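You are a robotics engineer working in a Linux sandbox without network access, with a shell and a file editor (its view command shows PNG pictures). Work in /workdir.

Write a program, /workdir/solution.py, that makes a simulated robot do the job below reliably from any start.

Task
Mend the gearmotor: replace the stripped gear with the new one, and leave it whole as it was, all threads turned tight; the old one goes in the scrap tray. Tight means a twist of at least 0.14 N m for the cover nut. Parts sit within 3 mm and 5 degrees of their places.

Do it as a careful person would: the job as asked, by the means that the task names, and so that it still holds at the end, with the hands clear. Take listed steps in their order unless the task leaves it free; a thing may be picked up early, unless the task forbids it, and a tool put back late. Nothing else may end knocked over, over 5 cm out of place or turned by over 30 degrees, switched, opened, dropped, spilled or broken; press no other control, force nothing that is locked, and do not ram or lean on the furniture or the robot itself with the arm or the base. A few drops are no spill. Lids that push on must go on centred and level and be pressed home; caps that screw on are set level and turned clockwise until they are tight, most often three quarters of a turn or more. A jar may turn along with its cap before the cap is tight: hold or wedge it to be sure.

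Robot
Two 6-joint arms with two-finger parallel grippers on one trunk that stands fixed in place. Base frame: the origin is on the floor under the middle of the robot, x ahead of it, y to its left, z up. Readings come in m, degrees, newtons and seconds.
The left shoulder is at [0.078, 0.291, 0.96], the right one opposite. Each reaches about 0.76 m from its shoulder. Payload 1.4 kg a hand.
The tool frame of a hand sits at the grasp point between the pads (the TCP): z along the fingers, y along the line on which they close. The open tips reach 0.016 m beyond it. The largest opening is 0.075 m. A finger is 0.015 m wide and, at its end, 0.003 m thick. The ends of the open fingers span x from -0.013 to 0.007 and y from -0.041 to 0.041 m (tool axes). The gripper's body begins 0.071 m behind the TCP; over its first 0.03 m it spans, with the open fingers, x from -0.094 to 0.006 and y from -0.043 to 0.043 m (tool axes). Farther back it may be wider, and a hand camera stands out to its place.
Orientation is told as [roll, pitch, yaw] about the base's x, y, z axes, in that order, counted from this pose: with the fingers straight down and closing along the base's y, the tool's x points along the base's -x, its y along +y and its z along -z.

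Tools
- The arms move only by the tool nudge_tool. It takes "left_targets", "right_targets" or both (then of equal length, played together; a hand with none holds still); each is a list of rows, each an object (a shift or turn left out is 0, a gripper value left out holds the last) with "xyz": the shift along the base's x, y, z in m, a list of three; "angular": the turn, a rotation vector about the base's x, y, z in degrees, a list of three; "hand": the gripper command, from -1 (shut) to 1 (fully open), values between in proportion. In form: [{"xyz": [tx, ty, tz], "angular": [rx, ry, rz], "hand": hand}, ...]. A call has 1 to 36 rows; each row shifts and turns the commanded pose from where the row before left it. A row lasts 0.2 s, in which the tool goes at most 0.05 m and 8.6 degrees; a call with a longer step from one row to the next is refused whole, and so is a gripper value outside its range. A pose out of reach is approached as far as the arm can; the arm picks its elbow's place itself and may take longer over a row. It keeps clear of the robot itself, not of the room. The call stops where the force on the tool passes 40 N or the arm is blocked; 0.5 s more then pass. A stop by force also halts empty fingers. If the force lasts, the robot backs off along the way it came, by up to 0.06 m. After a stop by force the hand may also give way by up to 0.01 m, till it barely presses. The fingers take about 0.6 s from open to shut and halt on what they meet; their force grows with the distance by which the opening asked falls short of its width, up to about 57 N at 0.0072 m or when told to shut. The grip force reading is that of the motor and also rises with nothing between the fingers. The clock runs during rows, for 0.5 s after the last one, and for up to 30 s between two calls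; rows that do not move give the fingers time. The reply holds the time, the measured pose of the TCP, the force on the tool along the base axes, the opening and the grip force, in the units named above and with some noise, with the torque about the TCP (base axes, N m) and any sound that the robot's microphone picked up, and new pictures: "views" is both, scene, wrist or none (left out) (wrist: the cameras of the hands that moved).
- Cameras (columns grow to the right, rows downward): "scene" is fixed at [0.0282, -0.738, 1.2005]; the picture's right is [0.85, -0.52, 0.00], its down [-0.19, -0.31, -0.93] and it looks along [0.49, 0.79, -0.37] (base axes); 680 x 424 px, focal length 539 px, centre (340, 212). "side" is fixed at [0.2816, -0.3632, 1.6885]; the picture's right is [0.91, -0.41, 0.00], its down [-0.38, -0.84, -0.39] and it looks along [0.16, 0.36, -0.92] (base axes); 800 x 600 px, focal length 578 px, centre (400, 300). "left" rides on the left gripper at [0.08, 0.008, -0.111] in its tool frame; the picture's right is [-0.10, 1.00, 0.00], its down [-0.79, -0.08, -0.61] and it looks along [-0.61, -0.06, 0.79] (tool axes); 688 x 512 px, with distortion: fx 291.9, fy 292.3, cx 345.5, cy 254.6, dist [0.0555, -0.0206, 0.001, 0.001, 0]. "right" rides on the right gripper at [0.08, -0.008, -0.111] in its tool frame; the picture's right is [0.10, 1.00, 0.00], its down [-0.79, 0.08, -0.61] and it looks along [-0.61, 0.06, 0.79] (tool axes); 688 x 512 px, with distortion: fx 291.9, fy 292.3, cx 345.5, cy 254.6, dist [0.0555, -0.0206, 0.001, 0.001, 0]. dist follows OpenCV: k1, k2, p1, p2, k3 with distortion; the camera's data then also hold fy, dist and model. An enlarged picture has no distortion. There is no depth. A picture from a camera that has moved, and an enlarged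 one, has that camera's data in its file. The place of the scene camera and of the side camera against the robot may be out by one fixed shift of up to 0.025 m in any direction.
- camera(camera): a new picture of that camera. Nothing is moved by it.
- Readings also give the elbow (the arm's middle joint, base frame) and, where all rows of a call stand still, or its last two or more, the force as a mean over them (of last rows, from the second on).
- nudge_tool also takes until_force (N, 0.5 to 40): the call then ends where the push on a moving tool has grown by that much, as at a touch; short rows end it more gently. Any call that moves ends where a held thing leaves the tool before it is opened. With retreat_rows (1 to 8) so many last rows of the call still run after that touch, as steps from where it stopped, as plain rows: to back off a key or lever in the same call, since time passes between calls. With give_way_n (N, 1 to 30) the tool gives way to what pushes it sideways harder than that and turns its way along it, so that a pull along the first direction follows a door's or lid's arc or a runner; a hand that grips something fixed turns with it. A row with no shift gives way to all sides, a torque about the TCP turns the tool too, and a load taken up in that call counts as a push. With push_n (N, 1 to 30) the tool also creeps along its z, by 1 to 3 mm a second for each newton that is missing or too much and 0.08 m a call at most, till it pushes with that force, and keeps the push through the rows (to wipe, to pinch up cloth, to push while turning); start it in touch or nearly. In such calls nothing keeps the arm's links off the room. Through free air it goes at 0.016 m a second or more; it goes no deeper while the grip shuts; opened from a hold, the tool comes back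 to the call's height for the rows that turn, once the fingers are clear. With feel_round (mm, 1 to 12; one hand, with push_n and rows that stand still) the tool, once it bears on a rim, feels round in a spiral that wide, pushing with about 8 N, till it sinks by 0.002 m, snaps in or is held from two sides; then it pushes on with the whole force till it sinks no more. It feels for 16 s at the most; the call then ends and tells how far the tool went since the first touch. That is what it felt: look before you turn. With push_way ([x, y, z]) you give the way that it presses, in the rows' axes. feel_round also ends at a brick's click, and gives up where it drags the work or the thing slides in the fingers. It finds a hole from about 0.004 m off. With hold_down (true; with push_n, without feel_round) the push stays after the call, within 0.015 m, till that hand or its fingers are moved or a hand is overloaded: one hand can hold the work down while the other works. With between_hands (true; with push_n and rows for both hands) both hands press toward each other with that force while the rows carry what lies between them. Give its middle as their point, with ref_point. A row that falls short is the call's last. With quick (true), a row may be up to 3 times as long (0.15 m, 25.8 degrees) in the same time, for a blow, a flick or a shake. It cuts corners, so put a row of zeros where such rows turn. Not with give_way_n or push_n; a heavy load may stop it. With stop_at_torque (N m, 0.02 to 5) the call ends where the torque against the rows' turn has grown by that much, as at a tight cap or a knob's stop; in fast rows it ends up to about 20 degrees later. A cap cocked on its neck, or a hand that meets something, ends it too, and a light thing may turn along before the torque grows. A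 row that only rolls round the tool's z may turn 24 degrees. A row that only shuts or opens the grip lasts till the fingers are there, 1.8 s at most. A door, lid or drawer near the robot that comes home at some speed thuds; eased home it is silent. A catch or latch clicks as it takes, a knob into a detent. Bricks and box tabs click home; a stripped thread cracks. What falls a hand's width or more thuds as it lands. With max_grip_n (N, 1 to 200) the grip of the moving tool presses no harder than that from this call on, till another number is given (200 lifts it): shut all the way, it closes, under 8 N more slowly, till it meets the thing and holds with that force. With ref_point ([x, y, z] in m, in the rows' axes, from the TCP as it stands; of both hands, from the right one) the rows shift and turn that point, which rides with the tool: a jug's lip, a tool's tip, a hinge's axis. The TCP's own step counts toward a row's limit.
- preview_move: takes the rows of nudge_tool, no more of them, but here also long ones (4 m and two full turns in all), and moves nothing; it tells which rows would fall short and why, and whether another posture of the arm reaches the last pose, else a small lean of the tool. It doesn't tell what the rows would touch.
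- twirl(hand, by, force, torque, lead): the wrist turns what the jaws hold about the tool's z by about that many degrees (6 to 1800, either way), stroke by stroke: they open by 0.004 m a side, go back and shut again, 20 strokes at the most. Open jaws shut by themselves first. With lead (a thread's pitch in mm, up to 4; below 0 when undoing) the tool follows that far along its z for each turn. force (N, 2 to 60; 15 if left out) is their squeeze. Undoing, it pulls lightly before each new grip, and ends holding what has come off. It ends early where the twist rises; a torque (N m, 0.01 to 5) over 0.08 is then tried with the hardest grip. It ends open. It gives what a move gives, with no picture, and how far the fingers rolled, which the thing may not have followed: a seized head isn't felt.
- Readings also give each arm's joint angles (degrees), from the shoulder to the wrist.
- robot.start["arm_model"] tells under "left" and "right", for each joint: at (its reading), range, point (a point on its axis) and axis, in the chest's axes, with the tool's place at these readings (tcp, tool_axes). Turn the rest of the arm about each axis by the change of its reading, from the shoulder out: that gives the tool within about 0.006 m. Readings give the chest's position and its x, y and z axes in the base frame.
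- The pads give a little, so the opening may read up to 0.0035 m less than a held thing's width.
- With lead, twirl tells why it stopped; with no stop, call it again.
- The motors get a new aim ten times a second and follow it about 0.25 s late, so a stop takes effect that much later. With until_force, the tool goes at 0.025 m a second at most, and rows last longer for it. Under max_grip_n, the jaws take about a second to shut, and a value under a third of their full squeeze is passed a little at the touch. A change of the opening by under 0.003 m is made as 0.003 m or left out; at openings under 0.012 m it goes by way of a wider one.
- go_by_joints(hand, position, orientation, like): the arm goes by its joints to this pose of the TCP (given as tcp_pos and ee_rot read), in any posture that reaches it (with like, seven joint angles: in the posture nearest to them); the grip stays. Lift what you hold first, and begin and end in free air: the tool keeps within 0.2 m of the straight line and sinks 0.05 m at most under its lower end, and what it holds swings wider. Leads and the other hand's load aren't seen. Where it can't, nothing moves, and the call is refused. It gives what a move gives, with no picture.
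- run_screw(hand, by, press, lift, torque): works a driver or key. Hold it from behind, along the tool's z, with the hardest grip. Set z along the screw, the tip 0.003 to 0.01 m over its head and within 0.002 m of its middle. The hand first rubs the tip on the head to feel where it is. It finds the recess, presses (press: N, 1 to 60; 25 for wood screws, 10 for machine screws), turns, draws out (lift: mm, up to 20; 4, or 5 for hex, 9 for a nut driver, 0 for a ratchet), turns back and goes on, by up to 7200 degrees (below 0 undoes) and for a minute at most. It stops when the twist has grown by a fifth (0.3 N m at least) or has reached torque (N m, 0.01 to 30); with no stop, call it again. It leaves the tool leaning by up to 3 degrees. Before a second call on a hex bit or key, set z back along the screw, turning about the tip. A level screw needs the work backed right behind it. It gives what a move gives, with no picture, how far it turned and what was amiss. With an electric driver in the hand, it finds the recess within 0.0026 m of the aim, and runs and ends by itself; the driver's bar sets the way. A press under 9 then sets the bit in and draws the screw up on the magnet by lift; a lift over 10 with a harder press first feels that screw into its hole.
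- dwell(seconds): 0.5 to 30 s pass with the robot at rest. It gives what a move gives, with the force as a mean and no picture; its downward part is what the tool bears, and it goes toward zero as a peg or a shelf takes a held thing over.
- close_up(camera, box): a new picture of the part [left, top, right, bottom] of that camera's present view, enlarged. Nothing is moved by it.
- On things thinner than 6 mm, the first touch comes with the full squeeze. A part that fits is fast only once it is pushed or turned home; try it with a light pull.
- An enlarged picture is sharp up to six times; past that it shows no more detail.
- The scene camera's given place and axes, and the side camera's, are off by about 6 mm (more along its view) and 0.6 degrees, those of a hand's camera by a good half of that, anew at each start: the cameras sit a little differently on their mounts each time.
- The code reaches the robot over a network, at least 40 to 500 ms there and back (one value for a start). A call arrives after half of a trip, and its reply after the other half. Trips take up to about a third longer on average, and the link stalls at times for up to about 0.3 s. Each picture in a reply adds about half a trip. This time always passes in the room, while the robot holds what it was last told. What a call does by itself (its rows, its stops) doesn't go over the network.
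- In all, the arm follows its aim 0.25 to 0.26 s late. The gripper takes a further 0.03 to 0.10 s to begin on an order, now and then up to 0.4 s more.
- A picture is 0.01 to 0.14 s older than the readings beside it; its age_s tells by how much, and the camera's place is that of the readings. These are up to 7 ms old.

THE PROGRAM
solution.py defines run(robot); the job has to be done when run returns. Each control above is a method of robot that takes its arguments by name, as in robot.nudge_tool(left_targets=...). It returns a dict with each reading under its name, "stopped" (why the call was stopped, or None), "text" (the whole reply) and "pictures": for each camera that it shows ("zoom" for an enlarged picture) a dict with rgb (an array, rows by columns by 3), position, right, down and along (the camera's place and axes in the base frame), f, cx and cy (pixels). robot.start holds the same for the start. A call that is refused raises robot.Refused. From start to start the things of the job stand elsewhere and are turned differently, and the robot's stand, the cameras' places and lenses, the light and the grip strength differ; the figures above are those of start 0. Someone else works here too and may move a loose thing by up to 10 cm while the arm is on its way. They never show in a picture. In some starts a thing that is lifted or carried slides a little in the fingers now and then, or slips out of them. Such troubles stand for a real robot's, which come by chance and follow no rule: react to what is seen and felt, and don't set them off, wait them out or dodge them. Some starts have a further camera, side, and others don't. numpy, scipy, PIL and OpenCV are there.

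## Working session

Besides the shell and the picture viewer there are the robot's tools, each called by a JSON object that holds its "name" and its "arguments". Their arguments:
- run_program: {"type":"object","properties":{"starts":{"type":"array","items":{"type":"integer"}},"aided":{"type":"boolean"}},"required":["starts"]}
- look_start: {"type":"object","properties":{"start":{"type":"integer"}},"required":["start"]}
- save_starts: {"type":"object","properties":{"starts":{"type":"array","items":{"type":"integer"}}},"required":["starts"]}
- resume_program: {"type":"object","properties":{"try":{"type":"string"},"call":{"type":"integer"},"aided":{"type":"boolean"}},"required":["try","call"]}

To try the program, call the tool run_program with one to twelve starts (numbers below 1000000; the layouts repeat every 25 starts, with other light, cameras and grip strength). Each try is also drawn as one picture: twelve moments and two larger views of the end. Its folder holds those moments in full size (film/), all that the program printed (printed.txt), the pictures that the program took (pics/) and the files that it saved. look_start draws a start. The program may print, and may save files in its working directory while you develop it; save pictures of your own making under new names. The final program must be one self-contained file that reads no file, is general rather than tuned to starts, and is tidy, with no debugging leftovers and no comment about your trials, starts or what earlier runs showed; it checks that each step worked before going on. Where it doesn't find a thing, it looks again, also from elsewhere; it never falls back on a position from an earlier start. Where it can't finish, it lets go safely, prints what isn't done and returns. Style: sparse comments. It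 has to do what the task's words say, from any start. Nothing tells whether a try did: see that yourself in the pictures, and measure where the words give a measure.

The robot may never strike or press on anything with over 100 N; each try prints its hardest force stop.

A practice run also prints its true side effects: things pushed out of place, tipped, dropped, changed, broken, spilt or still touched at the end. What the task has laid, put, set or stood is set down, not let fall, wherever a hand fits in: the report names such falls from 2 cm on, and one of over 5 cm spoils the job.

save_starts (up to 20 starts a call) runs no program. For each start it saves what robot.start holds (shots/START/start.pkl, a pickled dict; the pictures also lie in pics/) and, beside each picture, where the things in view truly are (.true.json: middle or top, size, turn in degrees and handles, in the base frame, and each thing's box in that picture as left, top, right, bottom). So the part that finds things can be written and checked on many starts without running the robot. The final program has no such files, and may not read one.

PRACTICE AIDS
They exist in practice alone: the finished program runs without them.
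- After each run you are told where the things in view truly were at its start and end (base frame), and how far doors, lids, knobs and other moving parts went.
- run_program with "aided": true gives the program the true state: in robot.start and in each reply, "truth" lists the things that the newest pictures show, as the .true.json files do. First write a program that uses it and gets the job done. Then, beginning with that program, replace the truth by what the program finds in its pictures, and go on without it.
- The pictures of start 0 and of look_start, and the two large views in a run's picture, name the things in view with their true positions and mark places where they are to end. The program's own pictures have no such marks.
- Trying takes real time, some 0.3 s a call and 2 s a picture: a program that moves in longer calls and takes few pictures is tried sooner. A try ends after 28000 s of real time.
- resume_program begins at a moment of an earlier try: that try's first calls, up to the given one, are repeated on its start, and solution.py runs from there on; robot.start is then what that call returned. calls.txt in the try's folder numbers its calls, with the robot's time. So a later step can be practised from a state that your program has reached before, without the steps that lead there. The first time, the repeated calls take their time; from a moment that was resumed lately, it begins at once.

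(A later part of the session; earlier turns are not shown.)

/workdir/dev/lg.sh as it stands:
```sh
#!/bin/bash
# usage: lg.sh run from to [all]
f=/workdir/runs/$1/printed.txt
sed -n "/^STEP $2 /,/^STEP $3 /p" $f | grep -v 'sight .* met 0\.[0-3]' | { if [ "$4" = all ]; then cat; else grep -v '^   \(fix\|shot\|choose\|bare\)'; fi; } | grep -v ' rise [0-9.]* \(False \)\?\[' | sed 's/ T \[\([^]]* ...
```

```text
 1216.8 l    nip -18 idle 0.02 twist 0.25 [100.31   1.29 104.52] w 18.3 F [-0.4 -0.5 -0.3] T [0.13 0.04 0.27] 
   fix left True  0.84 maha 1.9 dtool [ 0.2   1.48 -0.33] [0.19 0.03 0.14] [-20.  53.  50.  68.  91.  -6.]
   shot 58 tight second nut
   sight second nut met 0.89 colour 0.98 d [-0.09  0.38  0.4  -0.27  0.02  0.  ]
DONE



............................................................................................................................................................................................................................................................................................................................................................................................................................................................................................................................................................................................................................................................................................................................................................................................................................................................................................................................................................................................................................................................................................................................................................................................................................................................................................................................................................................................................................................................................................................................................................

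start 7: the program ran to its end; ended at 1050 s after 553 calls; force stops 0; side effects: none; picture: runs/030_start7/film.png
truly, at the start (base frame, m): new gear middle [0.293, -0.207, 0.747], turned 95.0 degrees; black gear middle [0.46, 0.111, 0.807], turned -90.0 degrees; blue gear middle [0.46, 0.085, 0.814], turned -90.0 degrees; gold gear middle [0.46, 0.058, 0.821], turned -90.0 degrees; output gear middle [0.46, 0.029, 0.839], turned -90.0 degrees; gear cover plate middle [0.46, 0.08, 0.841], turned -90.0 degrees; cover nut middle [0.46, 0.178, 0.845], turned -90.0 degrees; cover nut middle [0.46, -0.018, 0.845], turned -90.0 degrees; stripped gear middle [0.46, 0.137, 0.8], turned -90.0 degrees; scrap tray top [0.46, -0.3, 0.744], turned -90.0 degrees; scrap tray middle [0.46, -0.3, 0.757], turned -90.0 degrees
truly, at the end (base frame, m): new gear middle [0.46, 0.137, 0.8], turned 7.0 degrees; black gear middle [0.46, 0.111, 0.807], turned -158.0 degrees; blue gear middle [0.46, 0.085, 0.814], turned -94.0 degrees; gold gear middle [0.46, 0.058, 0.821], turned -98.0 degrees; output gear middle [0.46, 0.029, 0.839], turned -105.0 degrees; gear cover plate middle [0.461, 0.081, 0.841], turned -90.0 degrees; cover nut middle [0.46, 0.178, 0.845], turned -64.0 degrees; cover nut middle [0.46, -0.018, 0.845], turned -114.0 degrees; stripped gear middle [0.465, -0.302, 0.751], turned -109.0 degrees; scrap tray top [0.46, -0.3, 0.744], turned -90.0 degrees; scrap tray middle [0.46, -0.3, 0.757], turned -90.0 degrees
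", 'stopped in row 8 (right hand): the torque grew by the amount asked; the commanded pose is now the measured one'] q [ 37.16  48.05  60.65  58.92  99.87 -50.49] cmd [ 35.24  49.26  59.59  68.68  82.81 112.92] [ 0.82 10.11 -3.91]
 1025.4 r rise 0.10 True [ 99.75  -0.28 107.2 ] w 18.2 F [-3.4 -1.2  1.4] T [-0.04 -0.05 -0.24] 
 1034.7 r    nip 63 idle 0.00 twist 0.03 [ 98.56   1.49 105.31] w 18.5 F [-0.8  0.2 -0.9] T [ 0.   -0.11  0.03] 
 1036.2 r    nip 58 idle 0.00 twist 0.15 [ 98.21   1.52 105.32] w 18.2 F [ 0.8 -0.6  0. ] T [0.05 0.16 0.15] 
 1037.7 r    nip 53 idle 0.00 twist 0.19 [ 98.68   1.99 105.35] w 18.2 F [ 0.7 -0.9  0.3] T [0.09 0.02 0.19] 
 1039.2 r    nip 48 idle 0.00 twist 0.26 [ 98.8    1.91 105.16] w 18.2 F [-0.2 -1.8 -1.2] T [0.05 0.04 0.26] 
   fix right True  0.89 maha 5.4 dtool [-1.11  1.48 -0.01] [ 0.07 -0.03  0.29] [ 36.  48.  55.  60.  94. -15.]
   shot 52 tight second nut
   sight second nut met 0.93 colour 0.92 d [-0.06  0.02 -0.14  0.08  0.13  0.  ]
DONE



.........................................................................................................................................................................................................................................................................................................................................................................................................................................................................................................................................................................................................................................................................................................................................................................................................................................................................................................................................................................................................................................................................................................................................................................................................................................................................................................................................................................................................................................................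...................................................................................................

start 8: the program ran to its end; ended at 989 s after 567 calls; force stops 0; side effects: none; picture: runs/030_start8/film.png
truly, at the start (base frame, m): new gear middle [0.355, -0.19, 0.747], turned -11.0 degrees; black gear middle [0.41, 0.161, 0.807], turned -90.0 degrees; blue gear middle [0.41, 0.135, 0.814], turned -90.0 degrees; gold gear middle [0.41, 0.108, 0.821], turned -90.0 degrees; output gear middle [0.41, 0.079, 0.839], turned -90.0 degrees; gear cover plate middle [0.41, 0.13, 0.841], turned -90.0 degrees; cover nut middle [0.41, 0.228, 0.845], turned -90.0 degrees; cover nut middle [0.41, 0.032, 0.845], turned -90.0 degrees; stripped gear middle [0.41, 0.187, 0.8], turned -90.0 degrees; scrap tray top [0.439, -0.075, 0.744], turned -71.0 degrees; scrap tray middle [0.439, -0.075, 0.757], turned -71.0 degrees; leaflet middle [0.687, 0.143, 0.873], turned -81.0 degrees
truly, at the end (base frame, m): new gear middle [0.41, 0.187, 0.8], turned -10.0 degrees; black gear middle [0.41, 0.161, 0.807], turned -87.0 degrees; blue gear middle [0.41, 0.135, 0.814], turned -92.0 degrees; gold gear middle [0.41, 0.108, 0.821], turned -85.0 degrees; output gear middle [0.41, 0.079, 0.839], turned -90.0 degrees; gear cover plate middle [0.41, 0.131, 0.841], turned -90.0 degrees; cover nut middle [0.41, 0.228, 0.845], turned -13.0 degrees; cover nut middle [0.41, 0.032, 0.845], turned -169.0 degrees; stripped gear middle [0.437, -0.076, 0.751], turned -90.0 degrees; scrap tray top [0.439, -0.075, 0.744], turned -71.0 degrees; scrap tray middle [0.439, -0.075, 0.757], turned -71.0 degrees
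   nip -12 idle 0.03 twist 0.06 [ 99.15  -0.58 103.08] w 18.6 F [ 0.1 -1.5 -1.1] T [0.25 0.05 0.09] 
  974.1 l    nip -17 idle 0.03 twist 0.15 [ 99.35  -0.52 103.12] w 18.6 F [ 0.4 -0.9 -1.5] T [0.25 0.03 0.18] 
  975.5 l    nip -22 idle 0.03 twist 0.08 [ 99.76   0.46 103.12] w 18.4 F [-0.1 -1.1  0.3] T [0.11 0.03 0.11] 
  976.8 l    nip -27 idle 0.03 twist 0.14 [100.     1.   103.06] w 18.4 F [-0.9  0.2  0.6] T [ 0.2  -0.06  0.17] 
  978.3 l    nip -32 idle 0.03 twist 0.10 [100.66   0.53 102.86] w 18.4 F [-1.4  2.3  0.6] T [0.07 0.05 0.13] 
  979.6 l    nip -37 idle 0.03 twist 0.18 [100.93   0.48 103.  ] w 18.4 F [-0.9 -0.4  0.6] T [0.08 0.08 0.21] 
  981.0 l    nip -42 idle 0.03 twist 0.32 [101.13   0.24 103.05] w 18.4 F [ 1.2 -1.4  1.3] T [-0.07  0.13  0.35] 
   fix left True  0.86 maha 3.9 dtool [ 1.25  1.28 -0.81] [ 0.14 -0.09  0.18] [-37.  45.  65.  64.  91.  -0.]
   shot 56 tight second nut
   sight second nut met 0.9 colour 0.96 d [ 0.15  0.31  0.06 -0.4   0.19  0.  ]
DONE



.........................................................................................................................................................................................................................................................................................................................................................................................................................................................................................................................................................................................................................................................................................................................................................................................................................................................................................................................................................................................................................................................................................................................................................................................................................................................................................................................................................................................................................................................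...................................................................................................

start 9: the program ran to its end; ended at 1143 s after 574 calls; force stops 0; side effects: none; picture: runs/030_start9/film.png
truly, at the start (base frame, m): new gear middle [0.54, 0.04, 0.747], turned -20.0 degrees; black gear middle [0.46, 0.161, 0.807], turned -90.0 degrees; blue gear middle [0.46, 0.135, 0.814], turned -90.0 degrees; gold gear middle [0.46, 0.108, 0.821], turned -90.0 degrees; output gear middle [0.46, 0.079, 0.839], turned -90.0 degrees; gear cover plate middle [0.46, 0.13, 0.841], turned -90.0 degrees; cover nut middle [0.46, 0.228, 0.845], turned -90.0 degrees; cover nut middle [0.46, 0.032, 0.845], turned -90.0 degrees; stripped gear middle [0.46, 0.187, 0.8], turned -90.0 degrees; scrap tray top [0.46, -0.25, 0.744], turned -90.0 degrees; scrap tray middle [0.46, -0.25, 0.757], turned -90.0 degrees; leaflet middle [0.711, 0.109, 0.873], turned -85.0 degrees
truly, at the end (base frame, m): new gear middle [0.46, 0.187, 0.8], turned -21.0 degrees; black gear middle [0.46, 0.161, 0.807], turned -91.0 degrees; blue gear middle [0.46, 0.135, 0.814], turned -92.0 degrees; gold gear middle [0.46, 0.108, 0.821], turned -95.0 degrees; output gear middle [0.46, 0.079, 0.839], turned -90.0 degrees; gear cover plate middle [0.46, 0.131, 0.841], turned -90.0 degrees; cover nut middle [0.46, 0.228, 0.845], turned -42.0 degrees; cover nut middle [0.46, 0.032, 0.845], turned -7.0 degrees; stripped gear middle [0.453, -0.248, 0.751], turned -24.0 degrees; scrap tray top [0.46, -0.25, 0.744], turned -90.0 degrees; scrap tray middle [0.46, -0.25, 0.757], turned -90.0 degrees
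2.3  2.   0.2] T [-0.03 -0.05  0.03] 
 1113.0 l rise 0.20 False [ 99.15  -1.43 106.11] w 18.4 F [ 4.1 -2.2  1.8] T [0.09 0.15 0.04] 
   follow: ['time: 1119.5', "left joints allow a turn about the tool's z of: [110.0, -130.0]", 'stopped in row 11 (left hand): the torque grew by the amount asked; the commanded pose is now the measured one'] q [-33.74  53.5   53.09  65.06  87.91  11.34] cmd [-34.55  54.43  51.75  73.07  79.46  78.97] [ 5.82 -0.7  -2.96]
 1119.5 l rise 0.20 True [ 97.2   -2.37 105.02] w 18.4 F [ 2.  -0.4  0.3] T [-0.05  0.08 -0.22] 
 1130.7 l    nip 1 idle 0.01 twist 0.21 [ 99.15  -1.44 103.45] w 18.7 F [-0.2 -0.5  0.3] T [-0.05 -0.01  0.22] 
 1132.3 l    nip -4 idle 0.01 twist 0.28 [ 99.67  -1.79 103.55] w 18.7 F [ 0.1 -1.1  0.6] T [0.06 0.01 0.29] 
   fix left True  0.88 maha 3.4 dtool [ 0.54  1.11 -0.2 ] [0.14 0.02 0.22] [-33.  51.  52.  68.  95. -36.]
   shot 57 tight second nut
   sight second nut met 0.88 colour 0.97 d [-0.3   0.2   0.08  0.01 -0.2  -0.  ]
DONE



.........................................................................................................................................................................................................................................................................................................................................................................................................................................................................................................................................................................................................................................................................................................................................................................................................................................................................................................................................................................................................................................................................................................................................................................................................................................................................................................................................................................................................................................................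...................................................................................................

start 10: the program ran to its end; ended at 1149 s after 568 calls; force stops 0; side effects: none; picture: runs/030_start10/film.png
truly, at the start (base frame, m): new gear middle [0.396, 0.313, 0.747], turned -137.0 degrees; black gear middle [0.46, 0.261, 0.807], turned -90.0 degrees; blue gear middle [0.46, 0.235, 0.814], turned -90.0 degrees; gold gear middle [0.46, 0.208, 0.821], turned -90.0 degrees; output gear middle [0.46, 0.179, 0.839], turned -90.0 degrees; gear cover plate middle [0.46, 0.23, 0.841], turned -90.0 degrees; cover nut middle [0.46, 0.328, 0.845], turned -90.0 degrees; cover nut middle [0.46, 0.132, 0.845], turned -90.0 degrees; stripped gear middle [0.46, 0.287, 0.8], turned -90.0 degrees; scrap tray top [0.46, -0.15, 0.744], turned -90.0 degrees; scrap tray middle [0.46, -0.15, 0.757], turned -90.0 degrees
truly, at the end (base frame, m): new gear middle [0.46, 0.287, 0.8], turned 163.0 degrees; black gear middle [0.46, 0.261, 0.807], turned -87.0 degrees; blue gear middle [0.46, 0.235, 0.814], turned -92.0 degrees; gold gear middle [0.46, 0.207, 0.821], turned -89.0 degrees; output gear middle [0.46, 0.179, 0.839], turned -90.0 degrees; gear cover plate middle [0.46, 0.231, 0.841], turned -90.0 degrees; cover nut middle [0.46, 0.328, 0.845], turned -68.0 degrees; cover nut middle [0.46, 0.132, 0.845], turned -71.0 degrees; stripped gear middle [0.461, -0.151, 0.751], turned -103.0 degrees; scrap tray top [0.46, -0.15, 0.744], turned -90.0 degrees; scrap tray middle [0.46, -0.15, 0.757], turned -90.0 degrees
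p -4 idle 0.02 twist 0.16 [ 99.24  -0.53 102.55] w 18.7 F [-0.5 -0.6 -0.2] T [0.14 0.02 0.18] 
 1130.7 l    nip -9 idle 0.02 twist 0.19 [ 99.42  -0.38 102.63] w 18.7 F [ 0.1 -0.5  0.7] T [0.02 0.04 0.21] 
 1132.3 l    nip -14 idle 0.02 twist 0.23 [ 99.46  -0.24 102.51] w 18.7 F [-0.1 -0.4  0.9] T [ 0.2  -0.01  0.25] 
 1134.1 l    nip -19 idle 0.02 twist 0.13 [ 99.64   0.6  102.88] w 18.6 F [ 1.6 -1.5 -0.3] T [-0.17  0.1   0.15] 
 1135.7 l    nip -24 idle 0.02 twist 0.13 [ 99.69   0.94 102.56] w 18.4 F [ 1.1 -1.   1.7] T [0.03 0.01 0.15] 
 1137.3 l    nip -29 idle 0.02 twist 0.26 [ 99.82   0.8  102.51] w 18.2 F [ 0.  -1.2 -0.9] T [-0.05 -0.03  0.28] 
 1139.0 l    nip -34 idle 0.02 twist 0.26 [ 99.97   0.54 102.58] w 18.2 F [ 1.6 -1.  -0.2] T [-0.06 -0.06  0.28] 
   fix left True  0.93 maha 1.3 dtool [ 0.08  0.22 -0.97] [-0.02  0.07  0.07] [-23.  48.  59.  70.  89.   5.]
   shot 55 tight second nut
   sight second nut met 0.89 colour 0.98 d [-0.02  0.34 -0.01 -0.18  0.03 -0.  ]
DONE



.........................................................................................................................................................................................................................................................................................................................................................................................................................................................................................................................................................................................................................................................................................................................................................................................................................................................................................................................................................................................................................................................................................................................................................................................................................................................................................................................................................................................................................................................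...................................................................................................

start 14: the program ran to its end; ended at 1931 s after 1036 calls; force stops 0; side effects: none; picture: runs/030_start14/film.png
truly, at the start (base frame, m): new gear middle [0.402, 0.024, 0.747], turned 26.0 degrees; black gear middle [0.51, 0.211, 0.807], turned -90.0 degrees; blue gear middle [0.51, 0.185, 0.814], turned -90.0 degrees; gold gear middle [0.51, 0.158, 0.821], turned -90.0 degrees; output gear middle [0.51, 0.129, 0.839], turned -90.0 degrees; gear cover plate middle [0.51, 0.18, 0.841], turned -90.0 degrees; cover nut middle [0.51, 0.278, 0.845], turned -90.0 degrees; cover nut middle [0.51, 0.082, 0.845], turned -90.0 degrees; stripped gear middle [0.51, 0.237, 0.8], turned -90.0 degrees; scrap tray top [0.51, -0.2, 0.744], turned -90.0 degrees; scrap tray middle [0.51, -0.2, 0.757], turned -90.0 degrees; leaflet middle [0.712, 0.227, 0.873], turned -90.0 degrees
truly, at the end (base frame, m): new gear middle [0.51, 0.237, 0.8], turned -35.0 degrees; black gear middle [0.51, 0.211, 0.807], turned -83.0 degrees; blue gear middle [0.51, 0.185, 0.814], turned -86.0 degrees; gold gear middle [0.51, 0.158, 0.821], turned -82.0 degrees; output gear middle [0.51, 0.129, 0.839], turned -91.0 degrees; gear cover plate middle [0.51, 0.181, 0.841], turned -90.0 degrees; cover nut middle [0.513, 0.359, 0.746], turned 132.0 degrees; cover nut middle [0.506, -0.005, 0.746], turned -75.0 degrees; stripped gear middle [0.508, -0.205, 0.751], turned -36.0 degrees; scrap tray top [0.51, -0.2, 0.744], turned -90.0 degrees; scrap tray middle [0.51, -0.2, 0.757], turned -90.0 degrees
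03  0.03 -0.02] 
 1906.3 l pushed 4 [-98.81   0.57  99.32] w 18.4 F [-3.5 -1.5 -0.2] T [ 0.01 -0.04 -0.01] 
 1908.5 l turned [-96.39  -1.43  99.07] w 18.4 F [ 0.7 -0.7 -0.4] T [-0.02 -0.01  0.01] 
 1910.1 l pulled, short by 1.0 [-99.24  -0.76 117.62] w 18.4 F [-1.6  0.7 -0.9] T [-0.03 -0.01 -0.02] 
Trouble: the first nut would not take its thread.
Traceback (most recent call last):
  File "/workdir/dev/snap/28131522/full.py", line 37, in run
    h.insist(*todo[k])
    ~~~~~~~~^^^^^^^^^^
  File "/workdir/dev/snap/28131522/job.py", line 295, in insist
    raise Lost(f'the {part.name} could not be dealt with')
arm.Lost: the first nut could not be dealt with
   fix left True  0.85 maha 1.9 dtool [-1.51 -0.62  0.48] [-0.08  0.3   0.02] [ 7. 52. 50. 74. 90.  5.]
   shot 110 hover first nut
   bare 1.0 0 of 69
 1920.7 l down 5 [-179.1    -1.33   -3.42] w 18.4 F [-1.6 -0.2  0.3] T [0.01 0.02 0.  ] 
 1922.1 l down 9 [-179.      0.16   -3.18] w 18.4 F [-2.1  0.2  2. ] T [-0.02 -0.03 -0.02] 



.........................................................................................................................................................................................................................................................................................................................................................................................................................................................................................................................................................................................................................................................................................................................................................................................................................................................................................................................................................................................................................................................................................................................................................................................................................................................................................................................................................................................................................................................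...................................................................................................

start 16: the program ran to its end; ended at 926 s after 697 calls; force stops 0; side effects: none; picture: runs/030_start16/film.png
truly, at the start (base frame, m): new gear middle [0.472, -0.338, 0.751], turned 100.0 degrees; black gear middle [0.51, -0.211, 0.807], turned -135.0 degrees; blue gear middle [0.491, -0.23, 0.814], turned -135.0 degrees; gold gear middle [0.472, -0.249, 0.821], turned -135.0 degrees; output gear middle [0.452, -0.27, 0.839], turned -135.0 degrees; gear cover plate middle [0.488, -0.233, 0.841], turned -135.0 degrees; cover nut middle [0.557, -0.164, 0.845], turned -135.0 degrees; cover nut middle [0.419, -0.303, 0.845], turned -135.0 degrees; stripped gear middle [0.528, -0.193, 0.8], turned -135.0 degrees; scrap tray top [0.219, -0.502, 0.744], turned -135.0 degrees; scrap tray middle [0.219, -0.502, 0.757], turned -135.0 degrees; leaflet middle [0.649, -0.478, 0.873], turned -149.0 degrees
truly, at the end (base frame, m): new gear middle [0.472, -0.338, 0.751], turned 100.0 degrees; black gear middle [0.552, -0.3, 0.747], turned 164.0 degrees; blue gear middle [0.497, -0.058, 0.747], turned 134.0 degrees; gold gear middle [0.435, -0.106, 0.747], turned 142.0 degrees; output gear middle [0.338, -0.259, 0.758], turned -165.0 degrees; gear cover plate middle [0.416, -0.402, 0.748], turned -165.0 degrees; cover nut middle [0.544, -0.082, 0.746], turned 132.0 degrees; cover nut middle [0.359, -0.342, 0.746], turned 156.0 degrees; stripped gear middle [0.218, -0.505, 0.751], turned -179.0 degrees; scrap tray top [0.219, -0.502, 0.744], turned -135.0 degrees; scrap tray middle [0.219, -0.502, 0.757], turned -135.0 degrees; leaflet middle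 [0.649, -0.478, 0.873], turned -149.0 degrees
0.47 1.39 0.04] [ 0.33 -0.14  0.06] [-50.  19.  92.  58.  91. -36.]
   shot 100 search new gear
   sight new gear met 0.14 colour 0.79 d [-5.45 -1.71 -0.09  3.07 -3.06 -0.  ]
   sight new gear met 0.32 colour 0.63 d [  4.97  -2.67   0.65 -12.14  -4.    -0.01]
   shot 101 search new gear
   follow: ['time: 921.7', "right hand out of reach, approached as far as the arm can: row 13 (row 13: the arm would meet the robot's body; short by 0.008 m and 1.0 degrees)", "right joints allow a turn about the tool's z of: [130.0, -120.0]"] q [ 39.49 -30.1  134.55  61.56  90.59  -4.37] cmd [ 40.98 -41.81 139.78  70.52  90.8    7.02] [-50.45 -26.08  -3.46]
Trouble: the right arm fell short.
Traceback (most recent call last):
  File "/workdir/dev/snap/28131522/full.py", line 37, in run
    h.insist(*todo[k])
    ~~~~~~~~^^^^^^^^^^
  File "/workdir/dev/snap/28131522/job.py", line 295, in insist
    raise Lost(f'the {part.name} could not be dealt with')
arm.Lost: the new gear could not be dealt with



..........................................................................................................................................................................................................................................................................................................................................................................................................................................................................................................................................................................................................................................................................................................................................................................................................................................................................................................................................................................................................................................................................................................................................................................................................................................................................................................................................................................................................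..................................................................................................................................................
```

```bash
cd /workdir; for s in 1 2 3 4 5 6 7 8 9 10 14 16; do echo "== $s: $(grep -c '' runs/030_start$s/printed.txt) $(grep '^STEP 15' runs/030_start$s/printed.txt)"; grep -h 'Trouble' runs/030_start$s/printed.txt | cut -c1-120 | sort | uniq -c; done; W=170 bash dev/lg.sh 030_start14 13 15 all | head -75
```

```text
== 1: 454 STEP 15 call 474 real 2271
== 2: 493 STEP 15 call 527 real 2302
      1 Trouble: the new gear is not where it was.
== 3: 476 STEP 15 call 509 real 2362
== 4: 488 STEP 15 call 530 real 2603
      1 Trouble: stopped in row 8 (left hand): the held thing left the tool; the commanded pose is now the measured one.
      1 Trouble: the new gear is not where it was.
== 5: 500 STEP 15 call 535 real 2609
      1 Trouble: the blue gear is not where it was.
      1 Trouble: the new gear has shifted in the fingers.
      1 Trouble: the stripped gear did not reach the floor of the tray.
== 6: 486 STEP 15 call 520 real 2689
      1 Trouble: the new gear has shifted in the fingers.
      1 Trouble: the new gear is not where it was.
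== 7: 452 STEP 15 call 484 real 2244
      1 Trouble: the new gear has shifted in the fingers.
== 8: 469 STEP 15 call 488 real 2067
      1 Trouble: the new gear has shifted in the fingers.
== 9: 481 STEP 15 call 506 real 2472
      1 Trouble: the new gear is not where it was.
== 10: 476 STEP 15 call 497 real 2432
      1 Trouble: the new gear has shifted in the fingers.
      1 Trouble: the new gear is not where it was.
== 14: 836 
      1 Trouble: the fingers missed the first nut.
      8 Trouble: the first nut would not take its thread.
== 16: 574 
      3 Trouble: the new gear is not where it was.
      5 Trouble: the right arm fell short.
STEP 13 call 425 real 1852
== refit cover at 784.4
 choose cover l0:1.18 l20:1.27 l30:1.50 l40:1.49
 choose cover l0:1.18 l20:1.27 l30:1.50 l40:1.49
 fix left True 0.92 maha 6.0 dtool [2.44 0.52 0. ] [ 0.1 -0.33 -0.2 ] [-10. 27. 95. 58. 61. 77.]
 shot 43 over cover
 sight cover met 0.92 colour 1.0 d [-0.56 1.67 0.05 -0.29 -0.07 0.31]
 fix left True 0.88 maha 3.5 dtool [ 2.28 -0.04 -0.27] [ 0.03 -0.36 0.02] [-10. 37. 103. 39. 61. 77.]
 shot 44 over cover
 sight cover met 0.85 colour 1.0 d [-0.09 0. 0.08 0.32 -0.04 0.06]
 798.8 l at cover [ -0.55 -88.71 11.11] w 19.8 F [-1. 0.1 1.2] T[ 0.02 -0.02 0.03] 
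 800.2 l gripped [ -0.76 -88.09 10.68] w 6.9 F [-0.3 0.3 0.1] T[0.03 0.07 0. ] 
 fix left True 0.92 maha 1.3 dtool [-0.46 0.29 0.28] [ 0.1 0.02 -0.06] [-8. 48. 58. 75. 60. 79.]
 shot 45 held cover
 sight cover met 0.89 colour 0.99 d [-0.05 0.45 0.17 0.24 0.11 0.05]
 811.1 l pushed -8.5 [ -1.06 -0.65 108.5 ] w 6.9 F [ 2.5 0.2 -1.3] T[0.02 0.03 0. ] 
 812.7 l waggle 9.7 by 0: 4.7 [-0.15 -0.78 97.68] w 6.9 F [-0.4 0.3 -1.2] T[ 0.01 0.03 -0.06] 
 814.2 l waggle -1.0 by 0: 0.3 [ 0.4 -1.14 93.25] w 6.9 F [-0.4 0.1 2.5] T[ 0.05 -0.02 -0.04] 
 fix left True 0.89 maha 6.4 dtool [0.28 1.96 1.93] [ 0.27 -0.06 0.14] [-8. 49. 59. 73. 60. 79.]
 shot 46 seated cover
 sight cover met 0.89 colour 1.0 d [-0.12 -0.16 1.04 0.24 0.11 -0.06]
STEP 14 call 448 real 1927
== fasten first nut at 818.2
 choose first nut l0:-0.05 l10:1.55 l20:1.15 l30:0.95 l40:0.75
 choose first nut l0:-0.05 l10:1.55 l20:1.15 l30:0.95 l40:0.75
 fix left True 0.67 maha 3.6 dtool [-1.83 -1.9 0.43] [-0.45 0.34 -0.07] [ 6. 50. 55. 69. 89. 5.]
 shot 47 over first nut
 sight first nut met 0.78 colour 0.89 d [ 1.79 1.88 -1.88 -0.02 0.55 -0. ]
 fix left True 0.69 maha 10.1 dtool [-0.53 -0.42 -0.19] [-0.36 0.18 -0.26] [ 7. 58. 65. 52. 90. 5.]
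 shot 48 over first nut
 sight first nut met 0.75 colour 0.68 d [-0.4 0.21 -1.05 -0.19 -0.1 -0. ]
 834.5 l at first nut [-179.73 3.46 3.47] w 31.1 F [ 2. 0.1 -1.1] T[ 0.04 0.01 -0.02] 
 835.9 l gripped [-179.29 3.29 3.22] w 18.6 F [-0.9 -0.1 -0.1] T[-0.01 0.01 -0.01] 
 fix left True 0.86 maha 4.7 dtool [ 0.39 0.56 -0.56] [ 0.17 -0.01 0.33] [-3. 48. 59. 67. 91. -1.]
 fix left True 0.87 maha 3.3 dtool [ 0.26 -2.24 0.5 ] [-0.31 -0.13 -0.18] [ -2. 49. 56. 82. 100. -110.]
 fix left True 0.88 maha 0.9 dtool [1.13 0.95 1.22] [ 0.11 -0.33 0.06] [ -4. 50. 56. 83. 81. 108.]
 stroke left 10 -112 108
 fix left True 0.85 maha 4.4 dtool [-1.39 -1.77 1.05] [-0.34 0.27 -0.24] [ -3. 48. 60. 67. 93. -20.]
 shot 49 held first nut
 sight first nut met 0.49 colour 0.74 d [ 0.04 -0.68 -0.33 -0.06 -1.2 0. ]
 861.7 l over stud [-97.92 0.58 110.03] w 18.6 F [ 1.1 -0.5 -0.6] T[ 0. 0.02 -0.01] 
 864.5 l pushed 0 [-97.93 -0.3 101.59] w 18.6 F [-0.4 0.4 -0.3] T[ 0. -0.01 0.01] 
 866.7 l turned [-95.82 -1.7 100.06] w 18.6 F [-1.1 0.3 -0.6] T[-0.01 -0.02 -0.02] 
 868.2 l pulled, short by -0.3 [-98.46 -0.65 118.92] w 18.6 F [-0.5 -0.5 0.3] T[-0.02 -0.01 0.01] 
 fix left True 0.86 maha 0.6 dtool [-0.27 -0.04 -0.09] [0.02 0.08 0.06] [ -2. 50. 57. 69. 93. -20.]
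 shot 50 held first nut
 sight first nut met 0.5 colour 0.73 d [ 0.3 -0.08 -0.23 -0.19 -0.49 -0. ]
 875.6 l over stud [-97.49 0.16 109.88] w 18.6 F [ 2.3 0.1 -0.4] T[0.02 0.04 0. ] 
 878.5 l pushed 0 [-97.57 0.15 101.8 ] w 18.6 F [0.6 0.2 0.2] T[ 0.05 -0.01 0.02] 
 880.6 l turned [-96.43 -1.91 99.52] w 18.6 F [0.2 0.6 0.2] T[0.01 0. 0.02] 
 882.4 l pulled, short by -0.1 [-97.5 -0.95 118.69] w 18.6 F [ 2.6 -0.8 -0.1] T[ 0.01 0.01 -0.01] 
 fix left True 0.86 maha 0.6 dtool [-0.23 -0.43 -0.16] [-0.03 0.07 0.02] [ -2. 50. 56. 70. 93. -20.]
 shot 51 held first nut
 sight first nut met 0.47 colour 0.72 d [ 0.03 -0.07 0.07 -0.28 -0.29 0. ]
 889.8 l over stud [-97.88 -0.87 109.46] w 18.6 F [ 1.4 -0.1 -0.7] T[ 0.01 0.01 -0.02] 
 896.8 l pushed 2.5 [-98.05 0.08 101.25] w 18.6 F [-0.6 -0.5 -0.7] T[0.01 0.02 0.03] 
 899.0 l turned [-96.09 -1.5 99.68] w 18.6 F [ 1. 0.1 -0.2] T[-0.02 0. 0.01] 
 900.6 l pulled, short by -0.9 [-99.43 -0.18 119.5 ] w 18.6 F [ 4.4 -0.4 -0.4] T[-0.03 0.03 0.01] 
 fix left True 0.88 maha 0.4 dtool [-0.11 -0.14 -0.22] [-0. 0.05 -0.04] [ -2. 50. 56. 71. 94. -20.]
 shot 52 held first nut
 sight first nut met 0.47 colour 0.71 d [-0.02 -0.06 0.11 -0.2 -0.36 0. ]
 908.8 l over stud [-98.23 -0.23 108.57] w 18.6 F [ 3.3 -1.4 -0.4] T[0.01 0.03 0.01] 
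 918.4 l pushed 3 [-98.19 0.08 100.14] w 18.6 F [ 1.7 -1. -0.3] T[0. 0.01 0.01] 
 920.5 l turned [-96. -1.92 100.3 ] w 18.6 F [ 0.1 0.4 -0.8] T[ 0.01 -0.01 0.06] 
 922.1 l pulled, short by 0.2 [-98.64 -0.54 118.37] w 18.6 F [-0.2 -0.5 0.1] T[-0.01 -0.02 0.05] 
 fix left True 0.88 maha 0.5 dtool [-0.46 -0.23 -0.23] [0.01 0.12 0.02] [ -2. 52. 53. 73. 94. -20.]
 shot 53 held first nut
 sight first nut met 0.5 colour 0.72 d [ 0. -0.03 -0.01 -0.13 -0.06 0. ]
 928.6 l over stud [-97.95 -0.45 109.28] w 18.6 F [ 0.9 -0.9 -0.7] T[-0.01 0.05 -0.03] 
 943.0 l pushed 4 [-98.35 0.11 99.33] w 18.6 F [1.6 0.4 0.5] T[-0.01 0.01 0.01] 
 945.1 l turned [-96.46 -2.17 99.44] w 18.6 F [-0.2 0. -1. ] T[-0.02 -0.04 0.01] 
 946.7 l pulled, short by -1.5 [-98.57 -0.41 120.12] w 18.6 F [ 0.2 -0.1 -1. ] T[ 0. 0. -0.02] 
Trouble: the first nut would not take its thread.
 fix left True 0.87 maha 2.0 dtool [-0.9 -0.09 1.35] [-0. 0.1 -0.04] [ 7. 48. 57. 71. 90. 5.]
 shot 54 hover first nut
```

```bash
cd /workdir; cat dev/t_sh.py; python dev/t_sh.py 030_start14 47 48 49 50 46; grep -h 'sight .* nut' runs/030_start{1,3,6}/printed.txt | head -30; ls runs/030_start14; W=170 bash dev/lg.sh 030_start14 0 1 all | head -40
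```

```text
from dbg import *
import sys
def ovl(s,k=2,half=(330,240),vi=1):
    sc=Scene(); P={p.name:p for p in sc.parts}
    name=s['tag'].split(' ',1)[1]; p=P[name]; v=s['views'][vi]
    M=inv(s['eye'])@s['motor']; hand=[(finger_solids(v.width),inv(s['camera']))]
    B={n:(P[n].solids,inv(s['eye'])@W) for n,(st,W) in s['parts'].items() if W is not None}
    if s['held']: B[s['held']]=(P[s['held']].solids,inv(s['camera'])@s['hold'])
    T=B[name][1]
    im=overlay(v,[(sc.frame,M,hand+list(B.values())),(p.solids,T,hand+[(sc.frame,M)]+[b for n,b in B.items() if n!=name])],k)
    return crop(im,v,apply(T,Z*0),k,half)
if __name__=='__main__':
    S=shots(sys.argv[1]); 
    if len(sys.argv)==2: print([(i,s['tag']) for i,s in enumerate(S)])
    else:
        I=[int(x) for x in sys.argv[2:]]; mont([ovl(S[i]) for i in I],'/tmp/m1.png',min(3,len(I)) if len(I)!=4 else 2,(660,480),labels=[f'{i} '+S[i]['tag'] for i in I])
   sight first nut met 0.85 colour 0.93 d [ 1.54  0.29  0.01 -0.45 -0.35  0.  ]
   sight first nut met 0.89 colour 0.89 d [ 0.45  0.05 -0.71  0.31 -0.03 -0.  ]
   sight first nut met 0.54 colour 0.93 d [-0.52 -0.42 -0.58  0.08 -0.19  0.  ]
   sight first nut met 0.87 colour 0.95 d [ 0.15  0.18  0.1   0.07 -0.06  0.  ]
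   sight second nut met 0.83 colour 0.93 d [-3.16 -2.62  1.62 -0.11 -0.1   0.  ]
   sight second nut met 0.88 colour 0.81 d [ 2.31  1.62 -0.79  0.33 -0.17 -0.  ]
   sight second nut met 0.82 colour 0.95 d [ 0.81 -1.3  -0.59 -0.28 -0.37 -0.  ]
   sight second nut met 0.89 colour 0.99 d [-0.16  0.03  0.47  0.16 -0.12 -0.  ]
   sight first nut met 0.84 colour 0.93 d [-1.13  0.92  0.84 -0.08 -0.02  0.  ]
   sight first nut met 0.81 colour 0.83 d [-1.9   0.44  0.74  0.18  0.1   0.  ]
   sight first nut met 0.86 colour 0.86 d [ 0.13 -0.21 -0.06 -0.02 -0.23  0.  ]
   sight first nut met 0.89 colour 0.95 d [ 0.08  0.39  0.36 -0.42  0.03 -0.  ]
   sight second nut met 0.83 colour 0.83 d [ 0.68  1.28 -0.7  -0.01  0.01 -0.  ]
   sight second nut met 0.91 colour 0.62 d [-0.97 -0.44  0.28 -0.09 -0.74 -0.  ]
   sight second nut met 0.9 colour 0.88 d [-1.5  -1.29  0.75  0.14  1.96 -0.  ]
   sight second nut met 0.87 colour 0.91 d [-0.08  0.16  0.15 -0.19 -0.19 -0.  ]
   sight first nut met 0.84 colour 0.93 d [-4.69  0.75 -0.3   0.24 -0.29  0.  ]
   sight first nut met 0.83 colour 0.82 d [-1.86  0.87  1.51 -0.03  0.07 -0.  ]
   sight first nut met 0.87 colour 0.85 d [ 0.34 -0.71  0.2  -0.02 -0.23  0.  ]
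   sight first nut met 0.93 colour 0.98 d [ 0.18  0.24  0.62 -0.03 -0.01 -0.  ]
   sight second nut met 0.85 colour 0.93 d [-4.21 -0.71  0.1  -0.07 -0.13 -0.  ]
   sight second nut met 0.77 colour 0.81 d [ 1.57  0.79  0.06 -0.34 -0.   -0.  ]
   sight second nut met 0.91 colour 0.85 d [ 0.76 -0.63 -0.16  0.01 -0.46 -0.  ]
   sight second nut met 0.89 colour 0.98 d [-0.09  0.38  0.4  -0.27  0.02  0.  ]
calls.txt
film
film.png
log.pkl
pics
printed.txt
shots
solution.py
state0.pkl
state1.pkl
state10.pkl
state11.pkl
state12.pkl
state13.pkl
state14.pkl
state2.pkl
state3.pkl
state4.pkl
state5.pkl
state6.pkl
state7.pkl
state8.pkl
state9.pkl
STEP 0 call 51 real 160
== remove first nut at 62.5
 choose first nut l0:0.05 l10:1.70 l20:1.25 l30:1.00 l40:0.75
 choose first nut 
 choose first nut l0:0.05 l10:1.70 l20:1.25 l30:1.00 l40:0.75
 choose first nut 
 fix left True 0.84 maha 2.4 dtool [-1.36 -1.72 -1.51] [-0.01 0.18 -0.17] [-3. 47. 60. 66. 89. 2.]
 fix left True 0.85 maha 9.4 dtool [-0.07 -1.01 1.25] [ 0.02 -0.99 -0.35] [ -2. 47. 60. 79. 100. -110.]
 fix left True 0.87 maha 2.8 dtool [0.38 1.22 1.14] [-0.09 -0.44 0.06] [ -4. 48. 58. 82. 81. 113.]
 stroke left 10 -117 108
 161.7 l pulled, short by 16.5 [-100.74 0.96 107.41] w 18.9 F [-1.4 0.2 -8. ] T[-0.04 0.1 -0.04] 
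 172.2 l pulled, short by 9.2 [-99.46 -6.17 114.95] w 18.4 F [ 0.5 0.4 -0.2] T[ 0. -0.01 0.02] 
Trouble: the fingers missed the first nut.
 fix left True 0.83 maha 1.1 dtool [-0.27 -0.07 -0.79] [-0.06 0.07 0.01] [-6. 35. 67. 59. 91. 36.]
 shot 2 search new gear
 sight first nut met 0.78 colour 0.85 d [ 0.94 0.23 -2.2 1.23 5.65 0. ]
 found first nut [-52.79 85.13 -2.2 ] tilt 5.8
 choose first nut l30:0.59
 choose first nut 
 choose first nut l0:0.00 l10:1.60 l20:1.20 l30:0.95 l40:0.75
 choose first nut 
 shot 3 over first nut
 sight first nut met 0.68 colour 0.77 d [ 3.72 -2.29 0.29 -0.49 0. 0. ]
 fix left True 0.84 maha 16.8 dtool [-4.27 -1.27 -0.71] [-0.5 -0.07 0.19] [-8. 62. 58. 40. 95. -9.]
 shot 4 over first nut
 sight first nut met 0.43 colour 0.84 d [-2.75 0.73 0.05 -0.38 0.8 0. ]
 199.9 l at first nut [-52.22 86.93 4.55] w 31.1 F [ 2.3 -0.8 -0.3] T[0.02 0.03 0.02] 
 201.3 l gripped [-52.29 86.6 4.17] w 18.6 F [ 0.1 -0.1 0.2] T[ 0.02 -0.02 -0.02] 
 fix left True 0.83 maha 3.9 dtool [ 0.13 -0.76 -0.64] [ 0.13 -0.17 -0.1 ] [ 8. 28. 96. 32. 87. 6.]
 shot 5 hover first nut
 bare 1.0 0 of 69
 214.2 l down 5 [-177.88 2.49 0.15] w 18.6 F [-1.4 0.1 1.7] T[-0.02 0.04 -0.01] 
STEP 1 call 115 real 542
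```

View /tmp/m1.png

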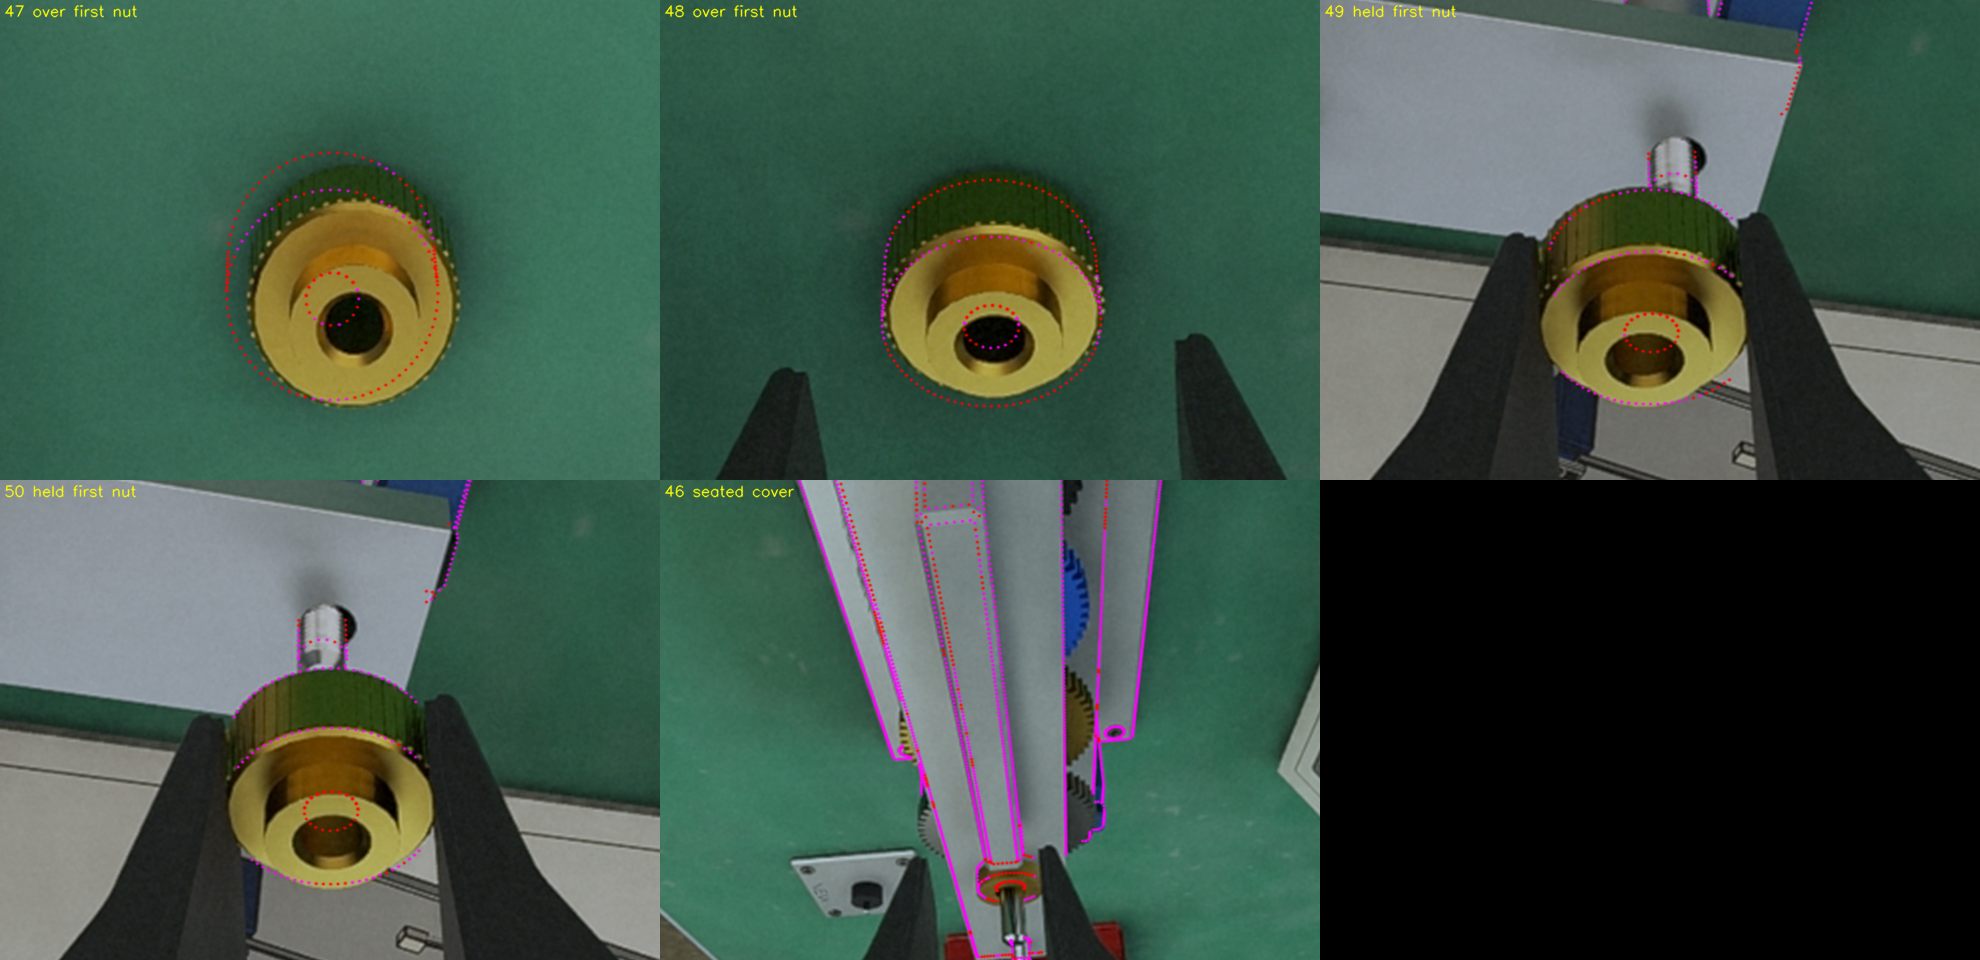

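```bash
cd /workdir; W=175 bash dev/lg.sh 030_start16 8 9 all | grep -v '^ fix .* True' | head -60; grep -n 'found\|anchor' runs/030_start16/printed.txt | cut -c1-150; echo; W=175 bash dev/lg.sh 030_start4 8 9 all | grep -v '^ fix .* True' | head -50
```

```text
STEP 8 call 277 real 1243
== refit new gear at 484.5
 choose new gear r0:1.26 r10:0.86
 choose new gear 
 choose new gear r0:1.61 r10:0.86
 choose new gear 
 choose new gear r0:1.26 r10:1.57 r20:1.59 r30:1.51 r40:1.47
 shot 20 over new gear
 sight new gear met 0.41 colour 0.64 d [-2.69 -1.75 0.43 -0.21 -0.13 -0. ]
Trouble: the new gear is not where it was.
 shot 21 search new gear
 sight new gear met 0.6 colour 0.73 d [ 1.93 -4.44 3.17 -10.89 -9.54 -0.01]
 found new gear [84.9 61.69 3.17] tilt 14.5
 choose new gear r0:1.26 r10:0.63
 choose new gear 
 choose new gear r0:1.63 r10:0.63
 choose new gear 
 choose new gear r0:1.26 r10:1.57 r20:1.59 r30:1.51 r40:1.47
 shot 22 over new gear
Trouble: the new gear is not where it was.
 shot 23 search new gear
 shot 24 search new gear
 shot 25 search new gear
 shot 26 search new gear
 shot 27 search new gear
 sight new gear met 0.45 colour 0.59 d [ 0.09 -2.96 -0.8 -3.41 -0.86 -0. ]
 shot 28 search new gear
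 shot 29 search new gear
 shot 30 search new gear
 shot 31 search new gear
 shot 32 search new gear
 shot 33 search new gear
 shot 34 search new gear
 shot 35 search new gear
 follow: ['time: 575.0', "right hand out of reach, approached as far as the arm can: row 14 (row 14: the arm would meet the robot's body; short by 0.011 m and 1.0 degrees)", "
Trouble: the right arm fell short.
 shot 36 search new gear
 shot 37 search new gear
 shot 38 search new gear
 shot 39 search new gear
 shot 40 search new gear
 sight new gear met 0.41 colour 0.58 d [-0.23 -2.89 -1.26 -3.6 -1.73 0. ]
 shot 41 search new gear
 shot 42 search new gear
 shot 43 search new gear
 shot 44 search new gear
 shot 45 search new gear
 shot 46 search new gear
 shot 47 search new gear
 shot 48 search new gear
 follow: ['time: 642.1', "right hand out of reach, approached as far as the arm can: row 14 (row 14: the arm would meet the robot's body; short by 0.01 m and 1.0 degrees)", "r
Trouble: the right arm fell short.
 shot 49 search new gear
 shot 50 search new gear
 shot 51 search new gear
 shot 52 search new gear
 shot 53 search new gear
 sight new gear met 0.43 colour 0.58 d [-1.32 -6.69 -0.25 -3.91 -2.42 -0.01]
 shot 54 search new gear
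 shot 55 search new gear
1:   anchor left False [  84.22    6.44 -110.28]
2:   anchor right True [  80.92   -6.26 -112.63]
3:   anchor left False
4:   anchor left True
33:   found scrap tray [376.8    3.09   0.07] tilt 4.4
65:   found new gear [82.01 61.41  0.94] tilt 12.4
229:   found scrap tray [388.74   4.16   0.85] tilt 5.4
250:   found new gear [84.9  61.69  3.17] tilt 14.5
391:   found new gear [53.52 39.67 52.87] tilt 16.6

STEP 8 call 265 real 1395
== refit new gear at 577.1
 choose new gear l0:1.64 l10:1.70 l20:1.62 l30:1.51 l40:1.47 r30:0.80 r40:1.45
 choose new gear l0:1.64 l10:1.70 l20:1.62 l30:1.51 l40:1.47 r30:0.80 r40:1.45
 shot 20 over new gear
 sight new gear met 0.85 colour 0.84 d [-0.98 -0.89 0.77 0.42 0.62 -0. ]
 shot 21 over new gear
Trouble: the new gear is not where it was.
 shot 22 search new gear
 shot 23 search new gear
 shot 24 search new gear
 sight new gear met 0.83 colour 0.87 d [-1.53 2.01 2.21 0.58 0.78 -0. ]
 found new gear [ 5.32 -135.82 2.21] tilt 1.0
 choose new gear l0:1.65 l10:1.70 l20:1.62 l30:1.51 l40:1.47 r30:0.80 r40:1.45
 choose new gear l0:1.65 l10:1.70 l20:1.62 l30:1.51 l40:1.47 r30:0.80 r40:1.45
 shot 25 over new gear
 sight new gear met 0.83 colour 0.83 d [-1.84 -0.02 1.08 0.09 1.03 0. ]
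 shot 26 over new gear
 sight new gear met 0.84 colour 0.75 d [ 2.64 -0.47 0.35 0.06 0.14 0. ]
 641.0 l at new gear [ 5.99 -135.41 8.66] w 23.4 F [ 0.9 -1. -0.5] T[ 0.03 -0.03 0.05] 
 642.5 l gripped [ 5.84 -134.93 8.49] w 10.7 F [ 0. 1.8 -0.2] T[0.05 0.01 0.01] 
 shot 27 held new gear
 sight new gear met 0.71 colour 0.54 d [ 0.33 -0.17 -0.27 0.08 0.11 0. ]
 656.6 l pushed -7.2 [-56.43 0.23 60.76] w 10.7 F [-0.1 -1.1 0. ] T[ 0. 0.01 -0.02] 
 658.5 l waggle -1.0 by 0: -1.1 [-56.51 0.09 51.87] w 10.7 F [-0.8 0.1 3.8] T[-0.01 0.03 0.05] 
 shot 28 seated new gear
 sight new gear met 0.78 colour 0.72 d [ 0.65 0.28 -0.52 -0.58 0.51 0. ]
STEP 9 call 316 real 1568
```

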